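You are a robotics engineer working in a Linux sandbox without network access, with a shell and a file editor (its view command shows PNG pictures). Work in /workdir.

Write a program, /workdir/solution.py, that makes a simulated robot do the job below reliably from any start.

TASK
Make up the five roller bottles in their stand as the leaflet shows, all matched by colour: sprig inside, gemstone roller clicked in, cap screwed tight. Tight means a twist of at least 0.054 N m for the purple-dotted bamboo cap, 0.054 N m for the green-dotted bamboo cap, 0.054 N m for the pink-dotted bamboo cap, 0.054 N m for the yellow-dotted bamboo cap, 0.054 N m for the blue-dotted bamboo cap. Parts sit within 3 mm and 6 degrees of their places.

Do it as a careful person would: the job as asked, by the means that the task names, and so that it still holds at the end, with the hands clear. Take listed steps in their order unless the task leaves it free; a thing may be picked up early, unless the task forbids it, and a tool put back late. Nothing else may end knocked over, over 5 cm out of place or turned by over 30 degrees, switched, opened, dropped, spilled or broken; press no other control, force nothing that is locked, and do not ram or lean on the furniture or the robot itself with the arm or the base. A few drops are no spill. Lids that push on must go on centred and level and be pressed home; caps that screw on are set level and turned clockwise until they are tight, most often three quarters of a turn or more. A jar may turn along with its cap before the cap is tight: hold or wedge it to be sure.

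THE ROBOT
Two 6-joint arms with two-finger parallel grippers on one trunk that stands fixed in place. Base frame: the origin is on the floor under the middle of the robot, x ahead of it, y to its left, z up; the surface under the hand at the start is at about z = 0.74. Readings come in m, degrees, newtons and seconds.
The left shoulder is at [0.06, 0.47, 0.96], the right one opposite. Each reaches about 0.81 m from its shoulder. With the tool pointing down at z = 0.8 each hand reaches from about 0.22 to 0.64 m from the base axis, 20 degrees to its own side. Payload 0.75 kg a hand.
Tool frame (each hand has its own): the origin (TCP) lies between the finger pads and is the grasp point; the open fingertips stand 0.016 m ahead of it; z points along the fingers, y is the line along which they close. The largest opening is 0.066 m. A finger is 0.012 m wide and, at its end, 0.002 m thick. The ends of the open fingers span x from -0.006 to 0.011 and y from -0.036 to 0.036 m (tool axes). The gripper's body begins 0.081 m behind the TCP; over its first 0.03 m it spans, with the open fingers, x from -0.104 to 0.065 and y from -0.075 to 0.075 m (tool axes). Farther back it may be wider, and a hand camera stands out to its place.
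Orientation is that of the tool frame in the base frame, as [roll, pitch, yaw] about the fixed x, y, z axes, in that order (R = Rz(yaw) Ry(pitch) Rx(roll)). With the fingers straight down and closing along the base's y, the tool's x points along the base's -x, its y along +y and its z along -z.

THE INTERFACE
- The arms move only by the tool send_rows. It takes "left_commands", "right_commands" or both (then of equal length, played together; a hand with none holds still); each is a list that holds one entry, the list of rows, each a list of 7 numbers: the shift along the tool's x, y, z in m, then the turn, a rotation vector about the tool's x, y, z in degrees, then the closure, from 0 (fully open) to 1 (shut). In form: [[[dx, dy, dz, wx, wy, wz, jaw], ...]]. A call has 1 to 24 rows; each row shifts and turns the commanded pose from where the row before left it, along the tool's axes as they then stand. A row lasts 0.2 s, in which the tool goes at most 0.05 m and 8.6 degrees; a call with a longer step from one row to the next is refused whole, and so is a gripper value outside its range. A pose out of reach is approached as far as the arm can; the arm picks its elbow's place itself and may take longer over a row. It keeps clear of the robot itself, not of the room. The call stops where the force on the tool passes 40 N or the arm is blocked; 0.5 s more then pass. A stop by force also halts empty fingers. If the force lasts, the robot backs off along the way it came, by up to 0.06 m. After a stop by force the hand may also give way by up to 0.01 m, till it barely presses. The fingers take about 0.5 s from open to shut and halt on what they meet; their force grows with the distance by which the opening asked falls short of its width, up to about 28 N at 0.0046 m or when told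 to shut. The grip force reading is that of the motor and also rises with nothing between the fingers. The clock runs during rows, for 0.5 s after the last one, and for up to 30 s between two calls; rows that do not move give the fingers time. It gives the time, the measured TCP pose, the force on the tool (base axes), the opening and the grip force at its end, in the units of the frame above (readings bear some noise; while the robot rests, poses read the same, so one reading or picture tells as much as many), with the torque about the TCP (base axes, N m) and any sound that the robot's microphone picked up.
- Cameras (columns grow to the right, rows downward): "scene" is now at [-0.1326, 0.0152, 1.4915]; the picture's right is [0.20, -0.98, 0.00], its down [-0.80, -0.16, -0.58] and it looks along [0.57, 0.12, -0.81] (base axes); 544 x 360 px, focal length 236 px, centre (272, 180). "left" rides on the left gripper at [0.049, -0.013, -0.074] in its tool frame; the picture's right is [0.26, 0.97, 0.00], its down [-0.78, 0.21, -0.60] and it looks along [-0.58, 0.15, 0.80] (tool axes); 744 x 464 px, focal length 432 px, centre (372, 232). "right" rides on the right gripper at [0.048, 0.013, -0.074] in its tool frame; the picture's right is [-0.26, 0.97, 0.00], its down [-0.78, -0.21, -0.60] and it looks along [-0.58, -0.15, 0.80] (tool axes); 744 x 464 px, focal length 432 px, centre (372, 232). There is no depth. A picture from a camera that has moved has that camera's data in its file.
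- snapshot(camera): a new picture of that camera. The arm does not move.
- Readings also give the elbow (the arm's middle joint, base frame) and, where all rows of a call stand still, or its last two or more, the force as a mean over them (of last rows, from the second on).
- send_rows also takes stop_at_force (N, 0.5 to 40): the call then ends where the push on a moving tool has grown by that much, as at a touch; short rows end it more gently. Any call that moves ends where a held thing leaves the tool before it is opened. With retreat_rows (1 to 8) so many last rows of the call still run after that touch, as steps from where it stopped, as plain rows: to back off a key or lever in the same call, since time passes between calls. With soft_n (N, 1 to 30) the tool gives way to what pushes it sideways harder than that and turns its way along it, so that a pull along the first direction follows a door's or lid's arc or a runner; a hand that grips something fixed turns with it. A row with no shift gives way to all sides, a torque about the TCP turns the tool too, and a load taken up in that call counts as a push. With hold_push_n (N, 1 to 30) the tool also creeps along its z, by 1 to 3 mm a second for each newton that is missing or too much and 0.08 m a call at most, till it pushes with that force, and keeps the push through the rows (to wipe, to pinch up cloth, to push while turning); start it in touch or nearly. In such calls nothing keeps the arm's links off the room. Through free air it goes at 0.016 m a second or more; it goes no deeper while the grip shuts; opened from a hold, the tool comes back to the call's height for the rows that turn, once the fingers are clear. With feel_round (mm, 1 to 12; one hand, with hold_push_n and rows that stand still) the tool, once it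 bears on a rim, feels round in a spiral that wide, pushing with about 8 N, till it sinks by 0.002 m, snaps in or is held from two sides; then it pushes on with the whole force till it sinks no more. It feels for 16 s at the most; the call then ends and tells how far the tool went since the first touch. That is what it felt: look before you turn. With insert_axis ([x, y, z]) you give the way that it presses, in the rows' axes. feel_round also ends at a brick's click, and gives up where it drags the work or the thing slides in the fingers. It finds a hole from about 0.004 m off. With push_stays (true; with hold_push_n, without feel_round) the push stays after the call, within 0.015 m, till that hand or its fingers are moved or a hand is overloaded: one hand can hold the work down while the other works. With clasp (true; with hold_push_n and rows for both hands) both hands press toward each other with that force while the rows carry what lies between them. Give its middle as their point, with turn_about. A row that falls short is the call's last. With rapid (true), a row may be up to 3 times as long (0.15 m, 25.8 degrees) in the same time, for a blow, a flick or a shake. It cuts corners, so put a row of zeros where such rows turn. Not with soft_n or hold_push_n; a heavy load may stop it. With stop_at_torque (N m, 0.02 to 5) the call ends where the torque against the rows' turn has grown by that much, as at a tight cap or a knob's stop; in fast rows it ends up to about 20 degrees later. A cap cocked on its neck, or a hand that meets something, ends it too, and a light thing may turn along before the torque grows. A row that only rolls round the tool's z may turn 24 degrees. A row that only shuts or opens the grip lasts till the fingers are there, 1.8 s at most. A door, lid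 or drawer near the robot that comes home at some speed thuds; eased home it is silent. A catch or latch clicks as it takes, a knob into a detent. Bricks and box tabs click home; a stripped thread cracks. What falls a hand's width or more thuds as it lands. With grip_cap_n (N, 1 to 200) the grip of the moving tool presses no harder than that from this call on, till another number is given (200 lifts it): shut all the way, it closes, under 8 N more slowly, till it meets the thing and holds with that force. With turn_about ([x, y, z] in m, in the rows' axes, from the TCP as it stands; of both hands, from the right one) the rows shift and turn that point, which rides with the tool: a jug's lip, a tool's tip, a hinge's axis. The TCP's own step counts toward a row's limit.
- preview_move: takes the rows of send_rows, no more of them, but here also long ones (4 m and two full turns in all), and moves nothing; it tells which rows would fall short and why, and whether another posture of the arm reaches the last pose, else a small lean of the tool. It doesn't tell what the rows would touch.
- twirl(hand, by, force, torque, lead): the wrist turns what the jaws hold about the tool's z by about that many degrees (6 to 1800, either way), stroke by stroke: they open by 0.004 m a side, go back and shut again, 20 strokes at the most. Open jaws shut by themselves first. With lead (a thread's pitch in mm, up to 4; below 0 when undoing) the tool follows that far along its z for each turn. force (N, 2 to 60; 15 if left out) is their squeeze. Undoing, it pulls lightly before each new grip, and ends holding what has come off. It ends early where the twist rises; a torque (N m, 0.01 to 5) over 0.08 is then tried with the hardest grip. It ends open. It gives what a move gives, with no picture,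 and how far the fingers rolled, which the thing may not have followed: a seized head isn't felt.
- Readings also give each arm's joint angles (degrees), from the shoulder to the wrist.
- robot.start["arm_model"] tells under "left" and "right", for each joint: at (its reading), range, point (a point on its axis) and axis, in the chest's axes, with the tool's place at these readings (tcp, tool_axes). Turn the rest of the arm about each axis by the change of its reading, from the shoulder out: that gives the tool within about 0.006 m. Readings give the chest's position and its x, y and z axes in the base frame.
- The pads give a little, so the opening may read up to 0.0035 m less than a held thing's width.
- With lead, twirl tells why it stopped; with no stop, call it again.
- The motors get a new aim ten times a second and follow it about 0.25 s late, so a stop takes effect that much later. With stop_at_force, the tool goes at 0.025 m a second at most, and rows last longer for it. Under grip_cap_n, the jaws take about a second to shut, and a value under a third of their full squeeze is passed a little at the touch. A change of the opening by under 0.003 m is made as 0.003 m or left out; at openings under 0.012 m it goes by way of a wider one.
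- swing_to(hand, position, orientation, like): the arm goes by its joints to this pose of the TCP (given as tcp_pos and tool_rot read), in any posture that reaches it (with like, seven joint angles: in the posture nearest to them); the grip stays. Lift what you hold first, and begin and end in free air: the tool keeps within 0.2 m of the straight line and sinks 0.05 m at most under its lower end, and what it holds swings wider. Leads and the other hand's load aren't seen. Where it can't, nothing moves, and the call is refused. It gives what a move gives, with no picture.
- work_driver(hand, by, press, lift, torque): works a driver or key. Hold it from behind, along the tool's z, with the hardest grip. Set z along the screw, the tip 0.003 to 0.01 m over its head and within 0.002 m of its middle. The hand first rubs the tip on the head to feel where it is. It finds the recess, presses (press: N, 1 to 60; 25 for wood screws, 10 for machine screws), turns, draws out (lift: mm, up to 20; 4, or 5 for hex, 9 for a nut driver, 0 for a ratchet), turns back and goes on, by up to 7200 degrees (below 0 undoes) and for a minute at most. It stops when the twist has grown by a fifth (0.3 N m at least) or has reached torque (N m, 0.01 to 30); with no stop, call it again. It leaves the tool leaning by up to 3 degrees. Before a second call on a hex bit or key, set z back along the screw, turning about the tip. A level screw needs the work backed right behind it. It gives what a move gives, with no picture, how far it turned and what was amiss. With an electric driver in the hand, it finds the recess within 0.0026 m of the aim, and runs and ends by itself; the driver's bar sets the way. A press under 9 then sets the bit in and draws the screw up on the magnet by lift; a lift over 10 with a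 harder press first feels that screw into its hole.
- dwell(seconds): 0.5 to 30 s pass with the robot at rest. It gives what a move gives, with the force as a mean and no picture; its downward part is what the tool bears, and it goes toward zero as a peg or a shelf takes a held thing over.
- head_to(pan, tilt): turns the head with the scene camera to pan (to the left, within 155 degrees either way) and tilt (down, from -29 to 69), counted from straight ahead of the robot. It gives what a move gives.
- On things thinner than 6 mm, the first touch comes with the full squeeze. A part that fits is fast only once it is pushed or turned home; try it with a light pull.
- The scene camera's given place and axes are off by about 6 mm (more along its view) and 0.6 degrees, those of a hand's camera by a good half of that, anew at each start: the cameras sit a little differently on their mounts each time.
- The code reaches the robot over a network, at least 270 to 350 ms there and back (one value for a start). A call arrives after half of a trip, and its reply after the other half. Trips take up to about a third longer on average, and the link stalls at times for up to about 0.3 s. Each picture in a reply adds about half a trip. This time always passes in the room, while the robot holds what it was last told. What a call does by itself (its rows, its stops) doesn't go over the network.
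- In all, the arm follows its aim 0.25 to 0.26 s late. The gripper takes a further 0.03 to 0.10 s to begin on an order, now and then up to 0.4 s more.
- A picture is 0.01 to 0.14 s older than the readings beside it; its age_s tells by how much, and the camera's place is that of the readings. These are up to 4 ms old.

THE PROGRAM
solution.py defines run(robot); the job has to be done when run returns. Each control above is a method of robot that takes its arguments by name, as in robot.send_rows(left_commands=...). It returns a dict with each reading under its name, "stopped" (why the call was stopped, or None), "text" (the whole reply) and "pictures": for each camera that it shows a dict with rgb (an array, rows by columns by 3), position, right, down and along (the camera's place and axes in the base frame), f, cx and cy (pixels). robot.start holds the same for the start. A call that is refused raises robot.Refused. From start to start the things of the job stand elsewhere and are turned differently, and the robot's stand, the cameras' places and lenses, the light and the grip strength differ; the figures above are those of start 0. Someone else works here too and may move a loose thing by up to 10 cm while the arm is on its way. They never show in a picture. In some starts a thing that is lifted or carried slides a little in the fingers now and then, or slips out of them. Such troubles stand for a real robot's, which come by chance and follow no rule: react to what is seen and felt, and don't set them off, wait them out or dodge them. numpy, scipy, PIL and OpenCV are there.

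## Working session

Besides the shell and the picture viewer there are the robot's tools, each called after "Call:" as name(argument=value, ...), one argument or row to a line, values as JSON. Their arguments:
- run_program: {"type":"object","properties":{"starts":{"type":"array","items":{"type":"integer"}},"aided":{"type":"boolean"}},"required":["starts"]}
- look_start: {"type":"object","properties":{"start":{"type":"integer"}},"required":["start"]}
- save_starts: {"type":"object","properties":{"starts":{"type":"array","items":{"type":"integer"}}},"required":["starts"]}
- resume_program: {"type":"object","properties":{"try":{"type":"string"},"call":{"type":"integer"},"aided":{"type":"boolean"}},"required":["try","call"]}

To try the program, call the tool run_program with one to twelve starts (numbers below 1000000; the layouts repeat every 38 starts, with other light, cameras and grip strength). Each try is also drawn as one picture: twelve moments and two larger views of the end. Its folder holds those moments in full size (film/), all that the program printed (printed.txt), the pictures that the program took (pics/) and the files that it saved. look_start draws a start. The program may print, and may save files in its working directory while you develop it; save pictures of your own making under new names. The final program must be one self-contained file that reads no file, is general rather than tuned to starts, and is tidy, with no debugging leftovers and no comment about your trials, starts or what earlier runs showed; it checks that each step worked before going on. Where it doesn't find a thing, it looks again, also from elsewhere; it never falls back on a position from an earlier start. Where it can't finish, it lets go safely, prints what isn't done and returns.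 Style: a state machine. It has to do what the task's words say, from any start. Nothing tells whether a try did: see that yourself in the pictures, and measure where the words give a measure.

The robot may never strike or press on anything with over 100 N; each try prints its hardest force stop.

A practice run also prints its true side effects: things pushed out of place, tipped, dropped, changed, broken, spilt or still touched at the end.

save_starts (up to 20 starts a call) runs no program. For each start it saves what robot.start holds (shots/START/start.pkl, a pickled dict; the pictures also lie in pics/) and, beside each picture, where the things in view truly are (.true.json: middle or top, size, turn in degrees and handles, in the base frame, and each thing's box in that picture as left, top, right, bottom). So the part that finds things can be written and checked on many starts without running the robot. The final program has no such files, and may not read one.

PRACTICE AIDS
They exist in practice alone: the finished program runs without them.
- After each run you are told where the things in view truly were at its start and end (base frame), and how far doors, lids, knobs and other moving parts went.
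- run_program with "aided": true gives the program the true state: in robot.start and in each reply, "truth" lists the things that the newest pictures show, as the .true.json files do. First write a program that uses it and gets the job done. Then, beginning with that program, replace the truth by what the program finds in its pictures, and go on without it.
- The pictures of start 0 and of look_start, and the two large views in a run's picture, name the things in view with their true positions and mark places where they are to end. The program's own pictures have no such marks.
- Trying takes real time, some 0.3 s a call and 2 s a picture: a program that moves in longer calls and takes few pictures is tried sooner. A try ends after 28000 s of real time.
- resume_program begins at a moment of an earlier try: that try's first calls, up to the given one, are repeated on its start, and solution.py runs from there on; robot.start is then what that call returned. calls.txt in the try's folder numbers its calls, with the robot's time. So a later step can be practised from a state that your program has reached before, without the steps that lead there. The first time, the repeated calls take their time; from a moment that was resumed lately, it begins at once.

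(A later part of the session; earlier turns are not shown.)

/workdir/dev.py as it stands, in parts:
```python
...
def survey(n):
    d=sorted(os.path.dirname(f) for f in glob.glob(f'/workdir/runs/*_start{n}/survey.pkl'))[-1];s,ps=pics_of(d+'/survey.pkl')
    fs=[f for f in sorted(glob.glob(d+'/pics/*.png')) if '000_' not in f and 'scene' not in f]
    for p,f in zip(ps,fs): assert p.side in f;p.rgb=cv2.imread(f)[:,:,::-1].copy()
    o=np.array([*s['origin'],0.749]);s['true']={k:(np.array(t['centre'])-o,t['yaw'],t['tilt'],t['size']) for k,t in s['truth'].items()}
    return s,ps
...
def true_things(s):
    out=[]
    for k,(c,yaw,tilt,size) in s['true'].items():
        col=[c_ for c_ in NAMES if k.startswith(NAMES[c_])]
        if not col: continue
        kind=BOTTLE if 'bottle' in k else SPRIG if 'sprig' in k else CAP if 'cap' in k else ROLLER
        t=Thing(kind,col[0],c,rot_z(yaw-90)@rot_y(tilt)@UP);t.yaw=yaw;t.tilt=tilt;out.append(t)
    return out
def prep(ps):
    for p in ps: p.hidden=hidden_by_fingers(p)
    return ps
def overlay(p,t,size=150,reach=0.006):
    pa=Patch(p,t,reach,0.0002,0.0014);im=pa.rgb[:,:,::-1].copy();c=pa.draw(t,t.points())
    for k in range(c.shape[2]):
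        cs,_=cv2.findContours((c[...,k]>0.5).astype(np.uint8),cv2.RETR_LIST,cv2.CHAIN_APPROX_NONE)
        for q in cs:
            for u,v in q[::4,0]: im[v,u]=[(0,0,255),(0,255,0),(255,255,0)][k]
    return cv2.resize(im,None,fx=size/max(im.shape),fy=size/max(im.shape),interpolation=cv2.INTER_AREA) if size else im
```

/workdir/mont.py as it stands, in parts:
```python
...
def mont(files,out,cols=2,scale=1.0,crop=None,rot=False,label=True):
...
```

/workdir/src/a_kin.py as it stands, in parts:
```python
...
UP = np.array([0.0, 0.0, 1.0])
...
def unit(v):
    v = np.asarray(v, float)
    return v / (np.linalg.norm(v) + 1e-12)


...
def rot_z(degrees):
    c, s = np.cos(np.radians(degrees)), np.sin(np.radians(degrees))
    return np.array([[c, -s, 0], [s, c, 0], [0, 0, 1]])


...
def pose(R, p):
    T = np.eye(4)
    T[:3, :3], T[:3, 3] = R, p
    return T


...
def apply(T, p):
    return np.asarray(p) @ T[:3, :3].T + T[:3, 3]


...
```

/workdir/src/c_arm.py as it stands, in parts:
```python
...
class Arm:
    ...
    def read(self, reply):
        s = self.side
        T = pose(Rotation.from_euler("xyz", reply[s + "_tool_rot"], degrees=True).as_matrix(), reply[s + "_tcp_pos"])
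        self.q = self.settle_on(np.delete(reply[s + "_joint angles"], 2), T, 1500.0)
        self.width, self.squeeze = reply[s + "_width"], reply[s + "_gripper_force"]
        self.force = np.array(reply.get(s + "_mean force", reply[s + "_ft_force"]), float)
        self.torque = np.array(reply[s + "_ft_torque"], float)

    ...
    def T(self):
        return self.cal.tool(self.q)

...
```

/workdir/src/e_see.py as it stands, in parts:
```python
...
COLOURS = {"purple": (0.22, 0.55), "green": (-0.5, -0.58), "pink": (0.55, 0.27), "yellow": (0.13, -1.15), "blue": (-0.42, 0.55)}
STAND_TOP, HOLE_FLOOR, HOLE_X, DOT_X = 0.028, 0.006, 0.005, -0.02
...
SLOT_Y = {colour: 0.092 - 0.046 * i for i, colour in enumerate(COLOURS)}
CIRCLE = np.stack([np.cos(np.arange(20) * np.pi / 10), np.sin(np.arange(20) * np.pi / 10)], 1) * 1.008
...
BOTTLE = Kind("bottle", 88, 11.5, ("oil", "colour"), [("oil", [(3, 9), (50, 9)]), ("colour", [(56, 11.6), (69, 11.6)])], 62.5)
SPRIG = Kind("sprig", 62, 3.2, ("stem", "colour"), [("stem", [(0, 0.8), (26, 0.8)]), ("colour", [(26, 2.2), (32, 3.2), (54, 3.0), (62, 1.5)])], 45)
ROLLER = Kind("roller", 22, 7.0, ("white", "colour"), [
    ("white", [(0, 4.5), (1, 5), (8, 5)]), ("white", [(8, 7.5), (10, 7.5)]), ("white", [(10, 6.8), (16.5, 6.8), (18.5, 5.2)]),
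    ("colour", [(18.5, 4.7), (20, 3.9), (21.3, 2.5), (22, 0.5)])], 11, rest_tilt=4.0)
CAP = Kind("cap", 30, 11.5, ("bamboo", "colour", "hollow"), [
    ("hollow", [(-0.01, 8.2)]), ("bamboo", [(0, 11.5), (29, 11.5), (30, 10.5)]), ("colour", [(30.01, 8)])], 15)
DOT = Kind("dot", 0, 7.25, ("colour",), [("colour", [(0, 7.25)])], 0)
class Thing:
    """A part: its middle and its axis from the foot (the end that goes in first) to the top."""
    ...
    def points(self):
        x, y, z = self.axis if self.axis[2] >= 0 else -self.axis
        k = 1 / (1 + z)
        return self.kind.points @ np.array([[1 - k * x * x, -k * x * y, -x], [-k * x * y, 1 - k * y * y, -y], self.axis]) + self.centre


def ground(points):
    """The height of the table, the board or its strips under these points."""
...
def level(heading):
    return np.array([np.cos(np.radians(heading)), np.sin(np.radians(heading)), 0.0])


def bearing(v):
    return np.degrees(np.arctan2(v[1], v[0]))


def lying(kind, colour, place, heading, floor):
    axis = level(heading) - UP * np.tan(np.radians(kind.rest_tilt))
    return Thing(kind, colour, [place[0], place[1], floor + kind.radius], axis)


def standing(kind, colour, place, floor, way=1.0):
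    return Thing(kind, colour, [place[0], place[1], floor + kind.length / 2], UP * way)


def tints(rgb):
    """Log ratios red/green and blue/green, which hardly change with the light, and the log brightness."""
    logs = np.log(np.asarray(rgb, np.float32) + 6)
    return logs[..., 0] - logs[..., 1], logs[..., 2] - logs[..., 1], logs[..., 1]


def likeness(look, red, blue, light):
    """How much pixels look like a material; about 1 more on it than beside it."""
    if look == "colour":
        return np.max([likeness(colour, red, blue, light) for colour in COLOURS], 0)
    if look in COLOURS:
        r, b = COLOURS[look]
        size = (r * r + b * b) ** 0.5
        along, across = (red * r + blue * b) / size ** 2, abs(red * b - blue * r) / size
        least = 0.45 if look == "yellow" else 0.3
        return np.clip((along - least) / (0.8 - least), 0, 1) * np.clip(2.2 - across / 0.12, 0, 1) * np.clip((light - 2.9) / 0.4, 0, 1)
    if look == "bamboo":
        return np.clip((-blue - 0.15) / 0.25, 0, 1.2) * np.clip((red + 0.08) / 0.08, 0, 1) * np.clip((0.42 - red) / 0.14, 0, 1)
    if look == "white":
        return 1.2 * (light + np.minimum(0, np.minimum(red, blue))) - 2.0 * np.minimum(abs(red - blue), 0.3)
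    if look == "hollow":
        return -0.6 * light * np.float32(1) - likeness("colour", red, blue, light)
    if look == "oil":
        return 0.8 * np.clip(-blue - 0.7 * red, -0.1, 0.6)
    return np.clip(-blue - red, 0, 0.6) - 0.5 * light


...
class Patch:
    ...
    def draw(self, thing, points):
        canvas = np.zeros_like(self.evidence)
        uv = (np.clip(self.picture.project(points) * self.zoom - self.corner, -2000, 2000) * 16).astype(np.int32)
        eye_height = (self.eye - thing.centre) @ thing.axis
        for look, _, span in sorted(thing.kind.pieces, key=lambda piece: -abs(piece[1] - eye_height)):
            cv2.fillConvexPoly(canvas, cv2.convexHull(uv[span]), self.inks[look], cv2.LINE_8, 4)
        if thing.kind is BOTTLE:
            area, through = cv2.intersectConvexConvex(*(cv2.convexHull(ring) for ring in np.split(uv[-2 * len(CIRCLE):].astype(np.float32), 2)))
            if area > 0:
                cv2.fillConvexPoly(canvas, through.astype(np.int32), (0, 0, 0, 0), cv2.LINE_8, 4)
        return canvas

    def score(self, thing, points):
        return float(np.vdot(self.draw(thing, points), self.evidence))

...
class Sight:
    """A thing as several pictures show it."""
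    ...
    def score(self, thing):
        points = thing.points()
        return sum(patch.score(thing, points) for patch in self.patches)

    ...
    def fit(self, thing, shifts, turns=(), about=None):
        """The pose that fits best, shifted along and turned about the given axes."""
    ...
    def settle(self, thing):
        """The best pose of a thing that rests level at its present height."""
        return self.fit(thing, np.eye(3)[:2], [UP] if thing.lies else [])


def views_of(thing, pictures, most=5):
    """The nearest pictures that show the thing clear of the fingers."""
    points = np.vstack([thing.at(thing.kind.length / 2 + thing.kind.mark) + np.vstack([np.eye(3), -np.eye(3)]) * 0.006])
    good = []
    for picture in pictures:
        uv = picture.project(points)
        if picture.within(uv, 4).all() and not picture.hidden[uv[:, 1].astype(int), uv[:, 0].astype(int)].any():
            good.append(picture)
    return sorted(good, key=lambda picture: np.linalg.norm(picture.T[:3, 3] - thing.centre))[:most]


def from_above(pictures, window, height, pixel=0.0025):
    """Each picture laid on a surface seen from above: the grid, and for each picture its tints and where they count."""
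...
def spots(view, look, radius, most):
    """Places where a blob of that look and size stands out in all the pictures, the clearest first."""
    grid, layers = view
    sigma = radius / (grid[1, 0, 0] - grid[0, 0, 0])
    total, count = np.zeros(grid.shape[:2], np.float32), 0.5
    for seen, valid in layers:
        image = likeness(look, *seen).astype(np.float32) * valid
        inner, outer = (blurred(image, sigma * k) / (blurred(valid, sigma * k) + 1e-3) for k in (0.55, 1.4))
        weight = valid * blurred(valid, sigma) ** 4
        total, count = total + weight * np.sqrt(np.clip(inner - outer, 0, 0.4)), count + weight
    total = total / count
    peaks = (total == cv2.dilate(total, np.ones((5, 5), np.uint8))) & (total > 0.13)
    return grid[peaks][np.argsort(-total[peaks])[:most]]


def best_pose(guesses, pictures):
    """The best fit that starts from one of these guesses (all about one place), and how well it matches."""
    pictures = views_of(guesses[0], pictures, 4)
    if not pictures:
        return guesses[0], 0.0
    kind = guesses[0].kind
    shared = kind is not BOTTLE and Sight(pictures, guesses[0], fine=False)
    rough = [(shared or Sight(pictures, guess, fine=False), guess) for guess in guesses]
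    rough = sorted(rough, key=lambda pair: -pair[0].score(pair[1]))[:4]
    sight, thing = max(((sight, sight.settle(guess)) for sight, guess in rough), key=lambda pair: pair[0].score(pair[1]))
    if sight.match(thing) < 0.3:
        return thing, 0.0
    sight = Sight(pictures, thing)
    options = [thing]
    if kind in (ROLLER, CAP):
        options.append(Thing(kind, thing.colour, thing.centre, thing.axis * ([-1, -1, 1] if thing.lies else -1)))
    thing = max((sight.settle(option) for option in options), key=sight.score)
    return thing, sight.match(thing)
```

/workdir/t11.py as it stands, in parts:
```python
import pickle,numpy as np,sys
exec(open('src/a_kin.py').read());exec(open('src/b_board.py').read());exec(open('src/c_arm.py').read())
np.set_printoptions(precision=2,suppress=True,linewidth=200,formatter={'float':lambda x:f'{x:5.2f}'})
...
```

View /workdir/v/m.png

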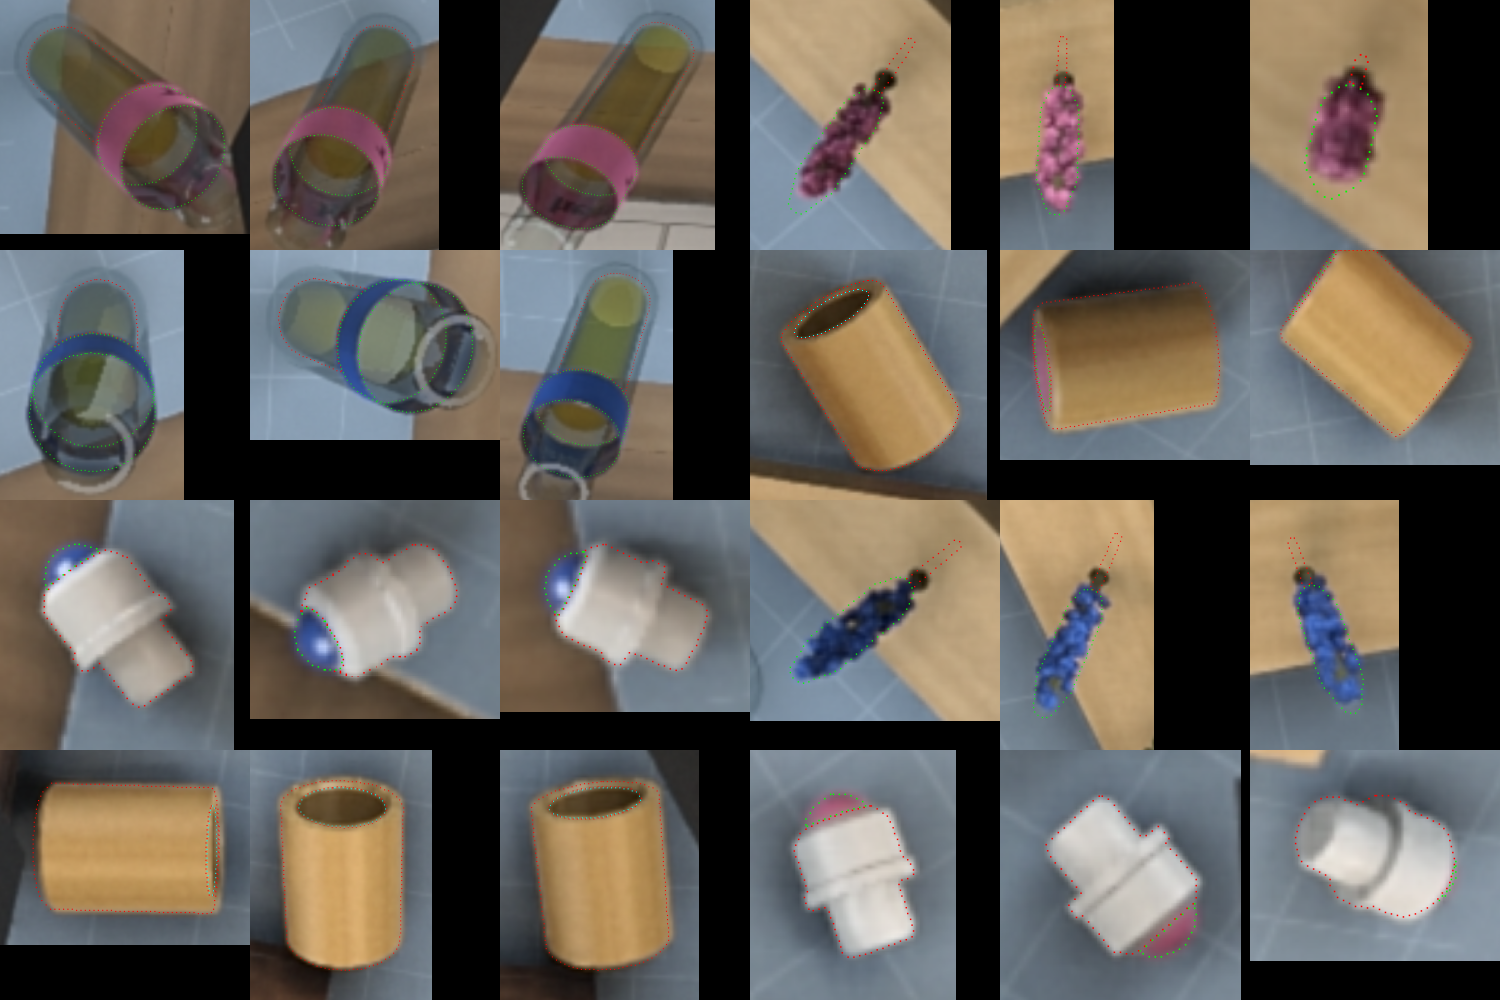

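```bash
cd /workdir; python - <<'E'
s=open('src/e_see.py').read()
s=s.replace("""            area, through = cv2.intersectConvexConvex(*(cv2.convexHull(ring) for ring in np.split(uv[-2 * len(CIRCLE):].astype(np.float32), 2)))
""","""            rings = [cv2.convexHull(ring) for ring in np.split(uv[-2 * len(CIRCLE):], 2)]
            if abs(eye_height - BOTTLE.mark) > 0.0065:
                cv2.fillConvexPoly(canvas, rings[int(eye_height > BOTTLE.mark)], (0, 0.4, 0, 0), cv2.LINE_8, 4)
            area, through = cv2.intersectConvexConvex(*(ring.astype(np.float32) for ring in rings))
""")
s=s.replace("""[("stem", [(0, 0.8), (26, 0.8)]), ("colour", [(26, 2.2), (32, 3.2), (54, 3.0), (62, 1.5)])], 45)""","""[("stem", [(0, 0.8), (22, 0.8)]), ("colour", [(22, 2.2), (27, 3.1), (52, 3.0), (60, 1.7)])], 42)""")
s=s.replace("-0.6 * light * np.float32(1) -","-0.6 * light -")
s+='''

def rest_guesses(kind, colour, spot, upright):
    """The ways in which a thing whose mark shows at that spot may rest."""
    floor = float(ground(spot))
    if upright:
        return [standing(kind, colour, spot, 0.0 if kind is SPRIG else floor)]
    guesses = [lying(kind, colour, spot - level(heading) * kind.mark, heading, floor) for heading in range(0, 360, 20)]
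    for guess in guesses:
        guess.centre[2] += ground(guess.centre) - floor
    return guesses + [standing(kind, colour, spot, floor, way) for way in (1, -1) if kind is CAP]


def true_rest(thing, pictures):
    """A thing on an edge or against another rests higher or aslant: frees its pose where that fits clearly better."""
    pictures = views_of(thing, pictures)
    rays = np.array([unit(picture.T[:3, 3] - thing.centre) for picture in pictures])
    if len(rays) < 2 or (rays @ rays.T).min() > 0.96:
        return thing
    across = unit(np.cross(thing.axis, UP if thing.lies else level(0)))
    turns = [across, np.cross(across, thing.axis)]
    free = Sight(pictures, thing, fine=False).fit(thing, np.eye(3), turns)
    sight = Sight(pictures, free)
    free = sight.fit(free, np.eye(3), turns)
    differs = abs(free.centre[2] - thing.centre[2]) > 0.0015 or abs(np.arcsin(free.axis[2]) - np.arcsin(thing.axis[2])) > 0.12
    return free if differs and sight.score(free) > 1.1 * sight.score(thing) else thing


def search(kind, colour, pictures, window, most):
    """Things of a kind that the pictures show in a window (low and high corner), each with its match, the best first."""
    found = []
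    for upright in (True, False) if kind in (BOTTLE, SPRIG) else (False,):
        height = kind.length / 2 + kind.mark if upright else kind.radius
        view = from_above(pictures, window, lambda grid: height + (0.0 if upright and kind is SPRIG else ground(grid)))
        for spot in spots(view, colour if kind in (BOTTLE, SPRIG) else kind.looks[0], max(kind.radius, 0.005), most):
            if any(np.linalg.norm(thing.centre - spot) < kind.radius for thing, match in found if match > 0.4):
                continue
            thing, match = best_pose(rest_guesses(kind, colour, spot, upright), pictures)
            if match > 0.1 and (thing.lies or kind is CAP):
                thing = true_rest(thing, pictures)
                match = Sight(views_of(thing, pictures, 4), thing).match(thing) if views_of(thing, pictures) else 0.0
            found.append((thing, match))
    kept = []
    for thing, match in sorted(found, key=lambda pair: -pair[1]):
        if all(np.linalg.norm(thing.centre - other.centre) > 1.6 * kind.radius for other, _ in kept):
            kept.append((thing, match))
    return kept


def colour_of(thing, pictures):
    """The colour of a roller's ball or a cap's dot; None where too little of it shows."""
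    votes = np.zeros(len(COLOURS))
    for patch in Sight(views_of(thing, pictures), thing).patches:
        inside = cv2.erode(patch.draw(thing, thing.points())[..., 1], np.ones((3, 3))) * patch.valid[..., 0] > 0.5
        seen = tints(patch.rgb[inside])
        votes += [likeness(colour, *seen).sum() for colour in COLOURS]
    second, first = np.sort(votes)[-2:]
    return list(COLOURS)[votes.argmax()] if first > 40 and first > 4 * second else None


def stand_dot(stand, colour):
    return Thing(DOT, colour, apply(stand, [DOT_X, SLOT_Y[colour], STAND_TOP]), UP)


def fit_stand(stand, pictures, fine=True):
    """The stand's pose from those of its dots that show near their expected places, and how many did."""
    expected, seen = [], []
    for colour in COLOURS:
        dot = stand_dot(stand, colour)
        views = views_of(dot, pictures, 4)
        if views:
            found = dot if fine else Sight(views, dot, fine=False).settle(dot)
            sight = Sight(views, found)
            found = sight.settle(found)
            if sight.match(found) > 0.75:
                expected.append(dot.centre)
                seen.append(found.centre)
    if not seen:
        return stand, 0
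    a, b = np.array(expected) - np.mean(expected, 0), np.array(seen) - np.mean(seen, 0)
    R = rot_z(np.degrees(np.cross(a, b)[:, 2].sum() / ((a * a).sum() + 2e-4)))
    return pose(R, np.mean(seen, 0) - R @ np.mean(expected, 0)) @ stand, len(seen)


def find_stand(pictures, window):
    """The stand's pose from its row of dots; None if it doesn't show."""
    view = from_above(pictures, window, lambda grid: STAND_TOP)
    dots = [(colour, spot) for colour in COLOURS for spot in spots(view, colour, 0.007, 4)]
    best = (2, None)
    for (one, a), (other, b) in itertools.combinations(dots, 2):
        span = SLOT_Y[one] - SLOT_Y[other]
        if span and abs(np.linalg.norm(a - b) - span) < 0.006:
            R = rot_z(bearing(a - b) - 90)
            stand = pose(R, a - R @ [DOT_X, SLOT_Y[one], STAND_TOP])
            count = sum(np.linalg.norm(stand_dot(stand, colour).centre - spot) < 0.005 for colour, spot in dots)
            best = max(best, (count, stand), key=lambda pair: pair[0])
    if best[1] is None:
        return None
    stand, count = fit_stand(best[1], pictures, fine=False)
    return stand if count >= 2 else None
'''
open('src/e_see.py','w').write(s)
s=open('src/a_kin.py').read()
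open('src/a_kin.py','w').write('import itertools\n\n'+s)
E
cat > t23.py <<'E'
from dev import *
W=((-0.21,-0.41),(0.23,0.43))
for n in map(int,sys.argv[1:]):
    s,ps=survey(n);prep(ps);T=true_things(s);t0=time.time()
    st=find_stand(ps,W);print('==',n,'stand',st is not None and (st[:2,3]*1000,round(bearing(st[:3,0]),2)))
    def show(t,m):
        near=[u for u in T if u.kind is t.kind and np.linalg.norm(u.centre-t.centre)<0.012]
        c=t.colour or (colour_of(t,ps) if m>0.2 else None)
        if not near: return '?%.2f(%d,%d)%s'%(m,*t.centre[:2]*1000,c or '')
        u=near[0];tilt=np.degrees(np.arccos(t.axis[2]))
        return '%.2f/%.1f'%(m,np.linalg.norm(u.centre-t.centre)*1000)+('' if c==u.colour else ' NOCOL' if c is None else ' WRONG')+(' tilt%d:%d'%(tilt,u.tilt) if abs(tilt-u.tilt)>5 else '')
    for kind in (BOTTLE,SPRIG):
        print(' ',kind.name,' | '.join(' '.join(show(*f) for f in search(kind,c,ps,W if kind is BOTTLE else((-0.11,0.1),(-0.04,0.32)),2) if f[1]>0.1) for c in COLOURS))
    for kind in (ROLLER,CAP):
        print(' ',kind.name,sum(u.kind is kind for u in T),'  '.join(show(*f) for f in search(kind,None,ps,W,14) if f[1]>0.1))
    print('  %.1fs'%(time.time()-t0))
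E
python t23.py 0 1 2 3 4 5 >/tmp/a.txt 2>&1 & python t23.py 6 7 8 9 10 11 >/tmp/b.txt 2>&1; wait; cat /tmp/a.txt /tmp/b.txt
```

```text
== 0 stand (array([40.27,  0.17]), np.float64(0.13))
  bottle  | 0.42/0.8 |  |  | 0.53/0.5
  sprig 0.23/0.7 | 0.23/0.6 | 0.43/0.6 | 0.38/0.3 | 0.38/0.2
  roller 5 0.71/0.6  0.70/0.5  0.69/0.4  0.68/0.2  0.60/0.8  ?0.21(193,-221)  ?0.14(-131,-314)  ?0.11(193,-180)
  cap 5 0.58/1.0  0.47/0.6  0.42/1.9 NOCOL  0.42/0.7  0.37/0.8
  7.4s
== 1 stand (array([40. ,  0.3]), np.float64(-0.08))
  bottle  | 0.27/0.7 | 0.51/0.5 | 0.30/0.2 | 0.55/0.4
  sprig 0.29/0.5 | 0.11/0.5 | 0.47/0.8 | 0.39/0.4 | 0.27/0.3
  roller 5 0.77/0.5  0.75/0.8 NOCOL  0.71/0.7  0.69/0.1  0.67/0.2  ?0.13(-130,-314)  ?0.12(222,-142)  ?0.10(211,181)  ?0.10(219,-45)
  cap 5 0.70/1.4 NOCOL  0.61/0.8  0.57/1.4  0.55/0.8 NOCOL  0.40/1.3 NOCOL
  7.1s
== 2 stand (array([40.09,  0.16]), np.float64(0.05))
  bottle 0.34/0.6 | 0.31/2.3 | 0.41/0.8 |  | 
  sprig 0.20/0.4 | 0.14/1.5 | 0.45/0.4 | 0.16/0.6 | 0.25/0.5
  roller 5 0.83/0.3  0.75/1.2  0.69/0.9  0.64/1.5 NOCOL  0.62/0.6  ?0.15(198,-180)  ?0.12(225,222)  ?0.10(222,181)
  cap 5 0.62/0.4  0.49/1.0 NOCOL  0.39/2.8 NOCOL tilt100:90  0.36/0.8  0.28/0.6 NOCOL
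  7.5s
== 3 stand (array([40.2 ,  0.16]), np.float64(0.13))
  bottle  | 0.36/0.8 | 0.52/0.6 | 0.30/0.4 | 0.50/0.6
  sprig 0.40/0.6 | 0.13/0.7 | 0.52/0.4 | 0.46/0.5 | 0.38/0.2
  roller 5 0.84/0.4  0.78/1.2 NOCOL  0.78/0.4  0.70/0.6
  cap 5 0.59/0.9  0.54/0.5  0.47/0.9  0.16/0.7 NOCOL  0.16/0.5 NOCOL
  6.6s
== 4 stand (array([40.12,  0.4 ]), np.float64(0.02))
  bottle 0.48/0.4 | 0.20/0.7 | 0.52/0.5 | 0.24/0.7 | 
  sprig 0.33/0.4 | 0.20/0.6 | 0.55/0.4 | 0.37/0.5 | 0.30/0.3
  roller 5 0.82/0.6  0.75/0.6  0.64/0.4  0.58/0.1  0.36/2.6 NOCOL tilt111:94  ?0.32(180,-191)  ?0.25(210,210)
  cap 5 0.60/0.7  0.59/0.6  0.39/0.8  0.38/1.5 NOCOL  0.18/2.0 NOCOL
  7.0s
== 5 stand False
  bottle 0.53/0.6 | 0.32/1.3 | 0.51/0.8 | 0.24/0.5 | 0.52/0.6
  sprig 0.46/0.6 | 0.27/0.7 | 0.56/0.5 | 0.26/0.5 | 0.38/0.1
  roller 5 0.79/0.3  0.65/1.1 NOCOL
  cap 5 0.44/2.1 tilt7:0  0.15/4.6 NOCOL tilt71:90  0.14/0.8 NOCOL
  6.0s
== 6 stand (array([40.09,  0.29]), np.float64(0.09))
  bottle  |  |  |  | 0.48/0.4
  sprig 0.22/0.6 | 0.13/1.4 | 0.48/0.7 | 0.26/0.6 | 0.23/0.6
  roller 5 0.71/0.8  0.71/0.3  0.67/0.4  0.67/0.3  0.67/0.4  ?0.26(169,-132)  ?0.12(185,158)  ?0.12(171,-78)
  cap 5 0.50/0.7  0.37/0.9 NOCOL  0.35/1.1  0.31/0.6  0.16/1.6 NOCOL
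  7.3s
== 7 stand (array([40.16,  0.36]), np.float64(0.11))
  bottle 0.45/0.6 |  | 0.46/0.6 | 0.12/0.8 | 0.54/0.4
  sprig 0.17/0.6 | 0.29/0.9 | 0.44/0.7 |  | 0.26/0.3
  roller 5 0.79/0.3  0.79/0.4  0.68/1.0 NOCOL  0.64/0.8  ?0.34(174,-254)  0.25/7.1 NOCOL tilt99:94  ?0.13(175,-198)  ?0.11(178,-138)  ?0.10(179,-94)
  cap 5 0.70/0.4  0.50/0.8  0.39/0.6  0.29/2.4 NOCOL tilt80:90  0.23/1.2 NOCOL
  7.2s
== 8 stand False
  bottle 0.41/0.7 | 0.24/0.7 |  | 0.18/0.7 | 0.33/0.4
  sprig 0.13/0.8 |  | 0.38/0.5 | 0.10/0.4 | 0.15/0.6
  roller 5 0.80/0.6  0.76/0.6  0.65/0.3  0.63/0.6  ?0.24(-131,314)  ?0.20(198,-183)
  cap 5 0.54/0.6  0.44/1.0  0.36/1.3 NOCOL  0.24/1.3 NOCOL  0.15/2.5 NOCOL
  7.5s
== 9 stand (array([40.02,  0.22]), np.float64(0.03))
  bottle  | 0.41/1.5 | 0.46/0.5 | 0.25/0.5 | 
  sprig 0.31/0.5 | 0.24/0.9 | 0.54/0.4 | 0.47/0.2 | 0.35/0.2
  roller 5 0.80/0.7  0.76/0.4  0.76/0.7  0.67/0.8 NOCOL  0.64/0.2  ?0.17(197,-124)
  cap 5 0.49/2.4  0.48/0.3 NOCOL  0.48/0.9 NOCOL  0.38/0.4 NOCOL tilt102:90  0.21/0.8
  7.0s
== 10 stand (array([40.14,  0.27]), np.float64(-0.07))
  bottle 0.43/0.5 | 0.28/2.0 | 0.50/0.6 | 0.22/0.8 | 
  sprig 0.26/0.5 | 0.18/1.1 | 0.51/0.3 | 0.33/0.2 | 0.28/0.5
  roller 5 0.74/0.9  0.67/0.5  0.61/0.9 NOCOL  ?0.27(222,-211)
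  cap 5 0.64/0.6  0.46/0.8  0.44/1.6 NOCOL  0.40/0.8 NOCOL
  7.5s
== 11 stand (array([40.16,  0.39]), np.float64(-0.02))
  bottle 0.47/0.6 | 0.36/1.1 |  | 0.29/0.5 | 0.53/0.6
  sprig 0.36/0.3 | 0.40/0.8 | 0.50/0.5 | 0.44/0.5 | 0.41/0.2
  roller 5 0.75/0.3  0.67/0.4  0.64/0.3
  cap 5 0.74/0.5 NOCOL  0.49/0.7 NOCOL
  5.1s
```

```bash
cd /workdir; cat > t24.py <<'E'
from dev import *
ims=[]
for n,kind,col in [(0,BOTTLE,'pink'),(0,BOTTLE,'purple'),(6,BOTTLE,'green'),(6,BOTTLE,'yellow'),(3,CAP,'purple'),(5,CAP,'green'),(11,CAP,'pink'),(8,CAP,'green'),(5,ROLLER,'green'),(6,SPRIG,'green')]:
    s,ps=survey(n);prep(ps);t=[u for u in true_things(s) if u.kind is kind and u.colour==col][0]
    if t.lies:
        V=views_of(t,ps,4);S=Sight(V,t,False);t=max((S.settle(g) for g in rest_guesses(kind,None,t.centre,False)),key=S.score);t=Sight(V,t).settle(t)
    V=views_of(t,ps,4);print(n,t,len(views_of(t,ps,20)),[round(Sight(V,t,f).match(t),2) for f in(False,True)])
    for pa in (Sight(V,t).patches*2)[:2]:
        e=pa.evidence;e=np.dstack([e,np.zeros(e.shape[:2]+(3-e.shape[2],))])
        for i in (overlay(pa.picture,t,0),np.clip(128+e[:,:,::-1]*400,0,255).astype(np.uint8)): ims.append(cv2.resize(i,None,fx=190/max(i.shape),fy=190/max(i.shape),interpolation=cv2.INTER_AREA))
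mont(ims,'v/m.png',8)
E
python t24.py
```

```text
0 pink bottle 5 [0.62, 0.37]
0 purple bottle 2 [0.68, 0.61]
6 green bottle 5 [0.46, 0.26]
6 yellow bottle 7 [0.39, 0.18]
3 a cap 6 [0.77, 0.54]
5 a cap 5 [0.68, 0.29]
11 a cap 5 [0.65, 0.21]
8 a cap 4 [0.39, 0.14]
5 a roller 3 [0.87, 0.77]
6 green sprig 7 [0.59, 0.07]
```

View /workdir/v/m.png

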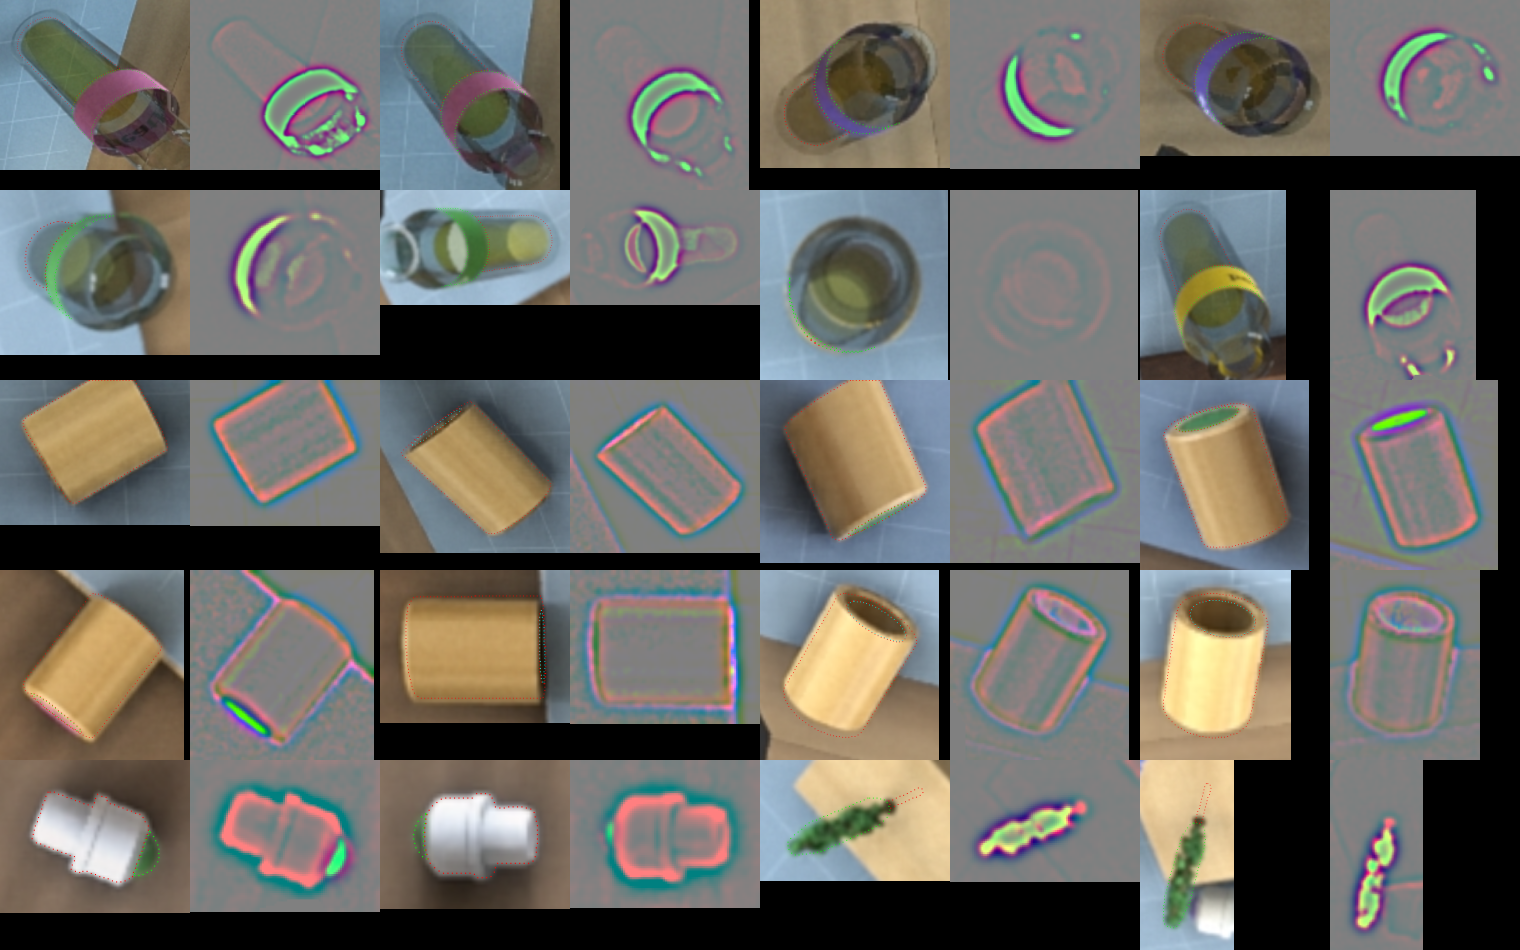

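```bash
cd /workdir; python - <<'E'
s=open('src/e_see.py').read()
s=s.replace("(0, 0.4, 0, 0)","(0, 0.15, 0, 0)")
s=s.replace("""        return np.clip((-blue - 0.15) / 0.25, 0, 1.2) * np.clip((red + 0.08) / 0.08, 0, 1) * np.clip((0.42 - red) / 0.14, 0, 1)""",
"""        return 0.7 * np.clip((-blue - 0.15 - 0.8 * abs(red - 0.15)) / 0.25, 0, 1.2) + 0.7 * (light + red)""")
s=s.replace("return 0.8 * np.clip(-blue - 0.7 * red, -0.1, 0.6)","return 1.6 * np.clip(-blue - 0.7 * red, 0.0, 0.5)")
s=s.replace('''    return sorted(good, key=lambda picture: np.linalg.norm(picture.T[:3, 3] - thing.centre))[:most]''',
'''    def cost(picture):
        ray = picture.T[:3, 3] - points.mean(0)
        end_on = thing.kind in (BOTTLE, SPRIG) and abs(unit(ray) @ thing.axis) > 0.93
        return np.linalg.norm(ray) + 0.2 * end_on

    return sorted(good, key=cost)[:most]''')
s=s.replace("""    thing = max((sight.settle(option) for option in options), key=sight.score)
    return thing, sight.match(thing)
""","""    thing = max((sight.settle(option) for option in options), key=sight.score)
    if thing.lies or kind is CAP:
        thing = true_rest(thing, pictures)
    return thing, Sight(pictures, thing, fine=False).match(thing)
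""")
s=s.replace("""            thing, match = best_pose(rest_guesses(kind, colour, spot, upright), pictures)
            if match > 0.1 and (thing.lies or kind is CAP):
                thing = true_rest(thing, pictures)
                match = Sight(views_of(thing, pictures, 4), thing).match(thing) if views_of(thing, pictures) else 0.0
            found.append((thing, match))
""","""            found.append(best_pose(rest_guesses(kind, colour, spot, upright), pictures))
""")
s=s.replace("if match > 0.4)","if match > 0.6)").replace("if sight.match(found) > 0.75:","if sight.match(found) > 0.5:").replace("(total > 0.13)","(total > 0.08)")
s=s.replace("if sight.match(thing) < 0.3:","if sight.match(thing) < 0.25:")
open('src/e_see.py','w').write(s)
s=open('t23.py').read()
s=s.replace("    def show(t,m):","    got=[]\n    def show(t,m):").replace("        u=near[0];","        u=near[0];got.append(u);")
s=s.replace("    print('  %.1fs'","""    for u in T:
        if u not in got:
            up=u.kind in(BOTTLE,SPRIG) and not u.lies;h=u.kind.length/2+u.kind.mark if up else u.kind.radius
            sp=spots(from_above(ps,W,lambda g:h+ground(g)),u.colour if u.kind in(BOTTLE,SPRIG) else u.kind.looks[0],u.kind.radius,100);d=np.linalg.norm(sp[:,:2]-u.centre[:2],axis=1)
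            print('   MISS',u,(u.centre*1000).round(),'views',len(views_of(u,ps,20)),'seed',d.argmin(),round(d.min()*1000))
    print('  %.1fs'""").replace("(st[:2,3]*1000,round(bearing(st[:3,0]),2))","st[:2,3]*1000").replace("f[1]>0.1","f[1]>0.3").replace("if kind is BOTTLE else((-0.11,0.1),(-0.04,0.32)),2)","if kind is BOTTLE else((-0.11,0.1),(-0.04,0.32)),3)")
open('t23.py','w').write(s)
E
cat > two.sh <<'E'
#!/bin/bash
s=$1;shift;a=("$@");h=$(( (${#a[@]}+1)/2 ));export OMP_NUM_THREADS=1 OPENBLAS_NUM_THREADS=1
python $s ${a[@]:0:$h} >/tmp/a.txt 2>&1 & python $s ${a[@]:$h} >/tmp/b.txt 2>&1; wait; cat /tmp/a.txt /tmp/b.txt
E
chmod +x two.sh; ./two.sh t23.py $(seq 0 11)
```

```text
== 0 stand [40.18  0.21]
  bottle  | 0.70/0.8 | 0.70/0.6 | 0.55/0.8 | 0.67/0.5
  sprig 0.65/0.8 | 0.50/1.3 | 0.69/0.5 | 0.72/0.3 | 0.69/0.2
  roller 5 0.86/0.5  0.85/0.6  0.80/0.4  0.74/0.2  0.70/0.8  ?0.46(193,-221)  ?0.39(-131,-314)
  cap 5 0.79/0.9  0.75/0.6  0.73/0.7  0.69/1.7 NOCOL
   MISS purple bottle [-61. 368.  35.] views 2 seed 0 11
   MISS purple cap [  57. -166.   12.] views 8 seed 1 5
  8.1s
== 1 stand [40.06  0.21]
  bottle  | 0.45/0.7 | 0.71/0.7 | 0.54/0.5 | 0.68/1.0
  sprig 0.67/0.5 | 0.39/1.5 | 0.72/0.5 | 0.72/0.4 | 0.62/0.3
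  roller 5 0.85/0.5  0.85/0.8 NOCOL  0.75/0.1  0.72/0.2  0.71/0.7  ?0.48(222,-142)  ?0.41(-130,-314)  ?0.32(219,-45)
  cap 5 0.86/0.9 NOCOL  0.82/0.6 NOCOL  0.75/0.8  0.70/1.1 NOCOL
   MISS purple bottle [-13. 307.  44.] views 4 seed 6 10
   MISS green cap [  68. -265.   12.] views 6 seed 3 5
  8.0s
== 2 stand [40.01  0.32]
  bottle 0.67/0.6 | 0.58/2.2 | 0.69/0.8 | 0.53/0.9 | 0.65/0.7
  sprig 0.68/0.4 | 0.47/1.5 | 0.69/0.7 | 0.66/0.6 | 0.56/0.4
  roller 5 0.87/0.3  0.77/1.5 NOCOL  0.77/1.2  0.76/0.9  0.74/0.6  ?0.42(225,222)  ?0.39(198,-180)  ?0.33(222,181)
  cap 5 0.79/0.6 NOCOL  0.78/0.4  0.76/0.6  0.72/0.6 NOCOL  0.68/0.6 NOCOL  ?0.33(-72,222)pink
  8.3s
== 3 stand [40.01  0.23]
  bottle  | 0.54/1.0 | 0.69/0.5 | 0.53/0.5 | 0.68/0.5
  sprig 0.70/0.7 | 0.51/1.0 | 0.78/0.5 | 0.74/0.5 | 0.72/0.2
  roller 5 0.87/1.2 NOCOL  0.86/0.4  0.80/0.4  0.73/0.6
  cap 5 0.83/0.8  0.81/0.6  0.77/0.9  0.70/0.7 NOCOL  0.67/0.6 NOCOL
   MISS purple bottle [-33. 318.  44.] views 5 seed 1 10
   MISS purple roller [-161.  -32.   -2.] views 5 seed 33 4
  7.8s
== 4 stand [40.14  0.2 ]
  bottle 0.64/0.6 | 0.61/1.0 | 0.69/0.5 | 0.55/1.3 | 
  sprig 0.68/0.4 | 0.61/0.6 | 0.75/0.5 | 0.69/0.5 | 0.64/0.4
  roller 5 0.83/0.6  0.75/0.5  0.64/0.1  0.64/0.4  0.45/2.6 NOCOL tilt114:94  ?0.44(130,-312)  ?0.44(210,210)  ?0.40(180,-191)  ?0.36(-41,-313)  ?0.34(127,-174)
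  cap 5 0.72/0.6  0.67/0.5 NOCOL  0.62/0.8 NOCOL  0.61/0.9
   MISS blue bottle [ 80. 233.  44.] views 7 seed 0 10
   MISS pink cap [ -21. -305.   12.] views 5 seed 3 7
  8.3s
== 5 stand [40.31  0.33]
  bottle 0.67/0.6 | 0.56/1.5 | 0.68/0.6 | 0.50/0.6 | 0.65/0.6
  sprig 0.71/0.6 | 0.56/0.7 | 0.78/0.6 | 0.64/0.5 | 0.68/0.4
  roller 5 0.82/0.3  0.80/1.1 NOCOL  ?0.34(230,-199)
  cap 5 0.82/0.7  0.81/0.7  0.71/0.5 NOCOL  0.63/11.0 NOCOL
   MISS green roller [ -70. -360.   -2.] views 3 seed 18 6
   MISS pink roller [ 54. 153.   7.] views 9 seed 19 7
   MISS yellow cap [  95. -220.   15.] views 7 seed 4 2
   MISS blue roller [-169. -114.   -2.] views 4 seed 17 9
  8.1s
== 6 stand [40.05  0.3 ]
  bottle  | 0.59/0.7 | 0.70/0.8 | 0.55/0.9 | 0.64/0.5
  sprig 0.70/0.6 | 0.54/1.0 | 0.75/0.5 | 0.70/0.6 | 0.66/0.6
  roller 5 0.83/0.3  0.78/0.8  0.78/0.4  0.77/0.3  0.77/0.4  ?0.46(169,-132)  ?0.32(184,136)  ?0.32(185,158)  ?0.31(180,74)pink
  cap 5 0.79/0.8  0.75/0.7 NOCOL  0.75/0.6 NOCOL  0.69/0.6  0.62/2.8
   MISS purple bottle [-40. 289.  44.] views 5 seed 8 12
  8.0s
== 7 stand [40.05  0.29]
  bottle 0.68/0.6 | 0.57/1.0 | 0.66/0.7 | 0.52/1.0 | 0.68/0.5
  sprig 0.63/0.6 | 0.64/0.9 | 0.70/0.5 | 0.58/0.7 | 0.57/0.1
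  roller 5 0.86/0.4  0.85/0.3  0.83/0.8  0.74/1.0 NOCOL  ?0.47(174,-254)  0.36/7.1 NOCOL tilt99:94
  cap 5 0.81/0.6  0.77/0.3  0.73/0.6  0.68/0.7 NOCOL  0.68/0.9 NOCOL
  7.9s
== 8 stand False
  bottle 0.67/0.7 | 0.46/0.8 | 0.67/0.4 | 0.37/0.6 | 0.62/0.5
  sprig 0.58/1.6 | 0.43/1.4 | 0.66/0.7 | 0.61/0.4 | 0.52/0.4
  roller 5 0.82/0.6  0.81/0.3  0.79/0.6  0.79/0.6  ?0.46(-131,314)  ?0.44(199,-188)
  cap 5 0.74/0.9  0.73/0.6  0.70/1.7 NOCOL  0.70/0.6 NOCOL  0.65/0.7 NOCOL
   MISS yellow roller [-173. -303.   -2.] views 1 seed 15 6
  8.3s
== 9 stand [40.04  0.3 ]
  bottle  | 0.61/1.6 | 0.70/0.4 | 0.56/0.7 | 0.68/0.6
  sprig 0.66/0.5 | 0.56/0.9 | 0.74/0.5 | 0.74/0.2 | 0.68/0.2
  roller 5 0.86/0.7  0.84/0.4  0.83/0.8 NOCOL  0.82/0.7  0.78/0.2  ?0.43(196,-125)  ?0.34(217,63)  ?0.33(205,-52)  ?0.31(203,-74)
  cap 5 0.81/0.3 NOCOL  0.72/0.6 NOCOL  0.69/0.8  0.64/1.0 NOCOL  0.63/1.0
   MISS purple bottle [ 14. 292.  44.] views 5 seed 0 10
  8.3s
== 10 stand [40.12  0.36]
  bottle 0.64/0.5 | 0.49/2.1 | 0.70/0.6 | 0.56/0.8 | 0.66/0.3
  sprig 0.68/0.5 | 0.58/1.2 | 0.71/0.4 | 0.69/0.2 | 0.66/0.2
  roller 5 0.85/0.9  0.80/0.5  0.73/0.9 NOCOL  ?0.47(221,-209)
  cap 5 0.84/0.5  0.80/0.6  0.71/0.7 NOCOL  0.71/1.4 NOCOL  0.63/0.6 NOCOL
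   MISS green roller [-100. -303.    7.] views 4 seed 19 7
   MISS pink roller [-175. -180.   -2.] views 4 seed 32 6
  8.5s
== 11 stand [40.18  0.34]
  bottle 0.69/0.7 | 0.67/1.2 |  | 0.58/0.9 | 0.65/0.6
  sprig 0.69/0.3 | 0.65/0.6 | 0.74/0.4 | 0.72/0.5 | 0.61/0.2
  roller 5 0.85/0.3  0.80/0.3  0.79/0.5
  cap 5 0.83/0.9  0.80/0.7  0.77/0.8 NOCOL  0.75/0.5 NOCOL
   MISS pink bottle [107. 135.  44.] views 2 seed 0 10
   MISS yellow roller [  55. -258.    7.] views 7 seed 14 3
   MISS blue cap [  15. -156.   12.] views 9 seed 0 6
   MISS blue roller [-148.  -71.    0.] views 6 seed 17 8
  7.4s
```

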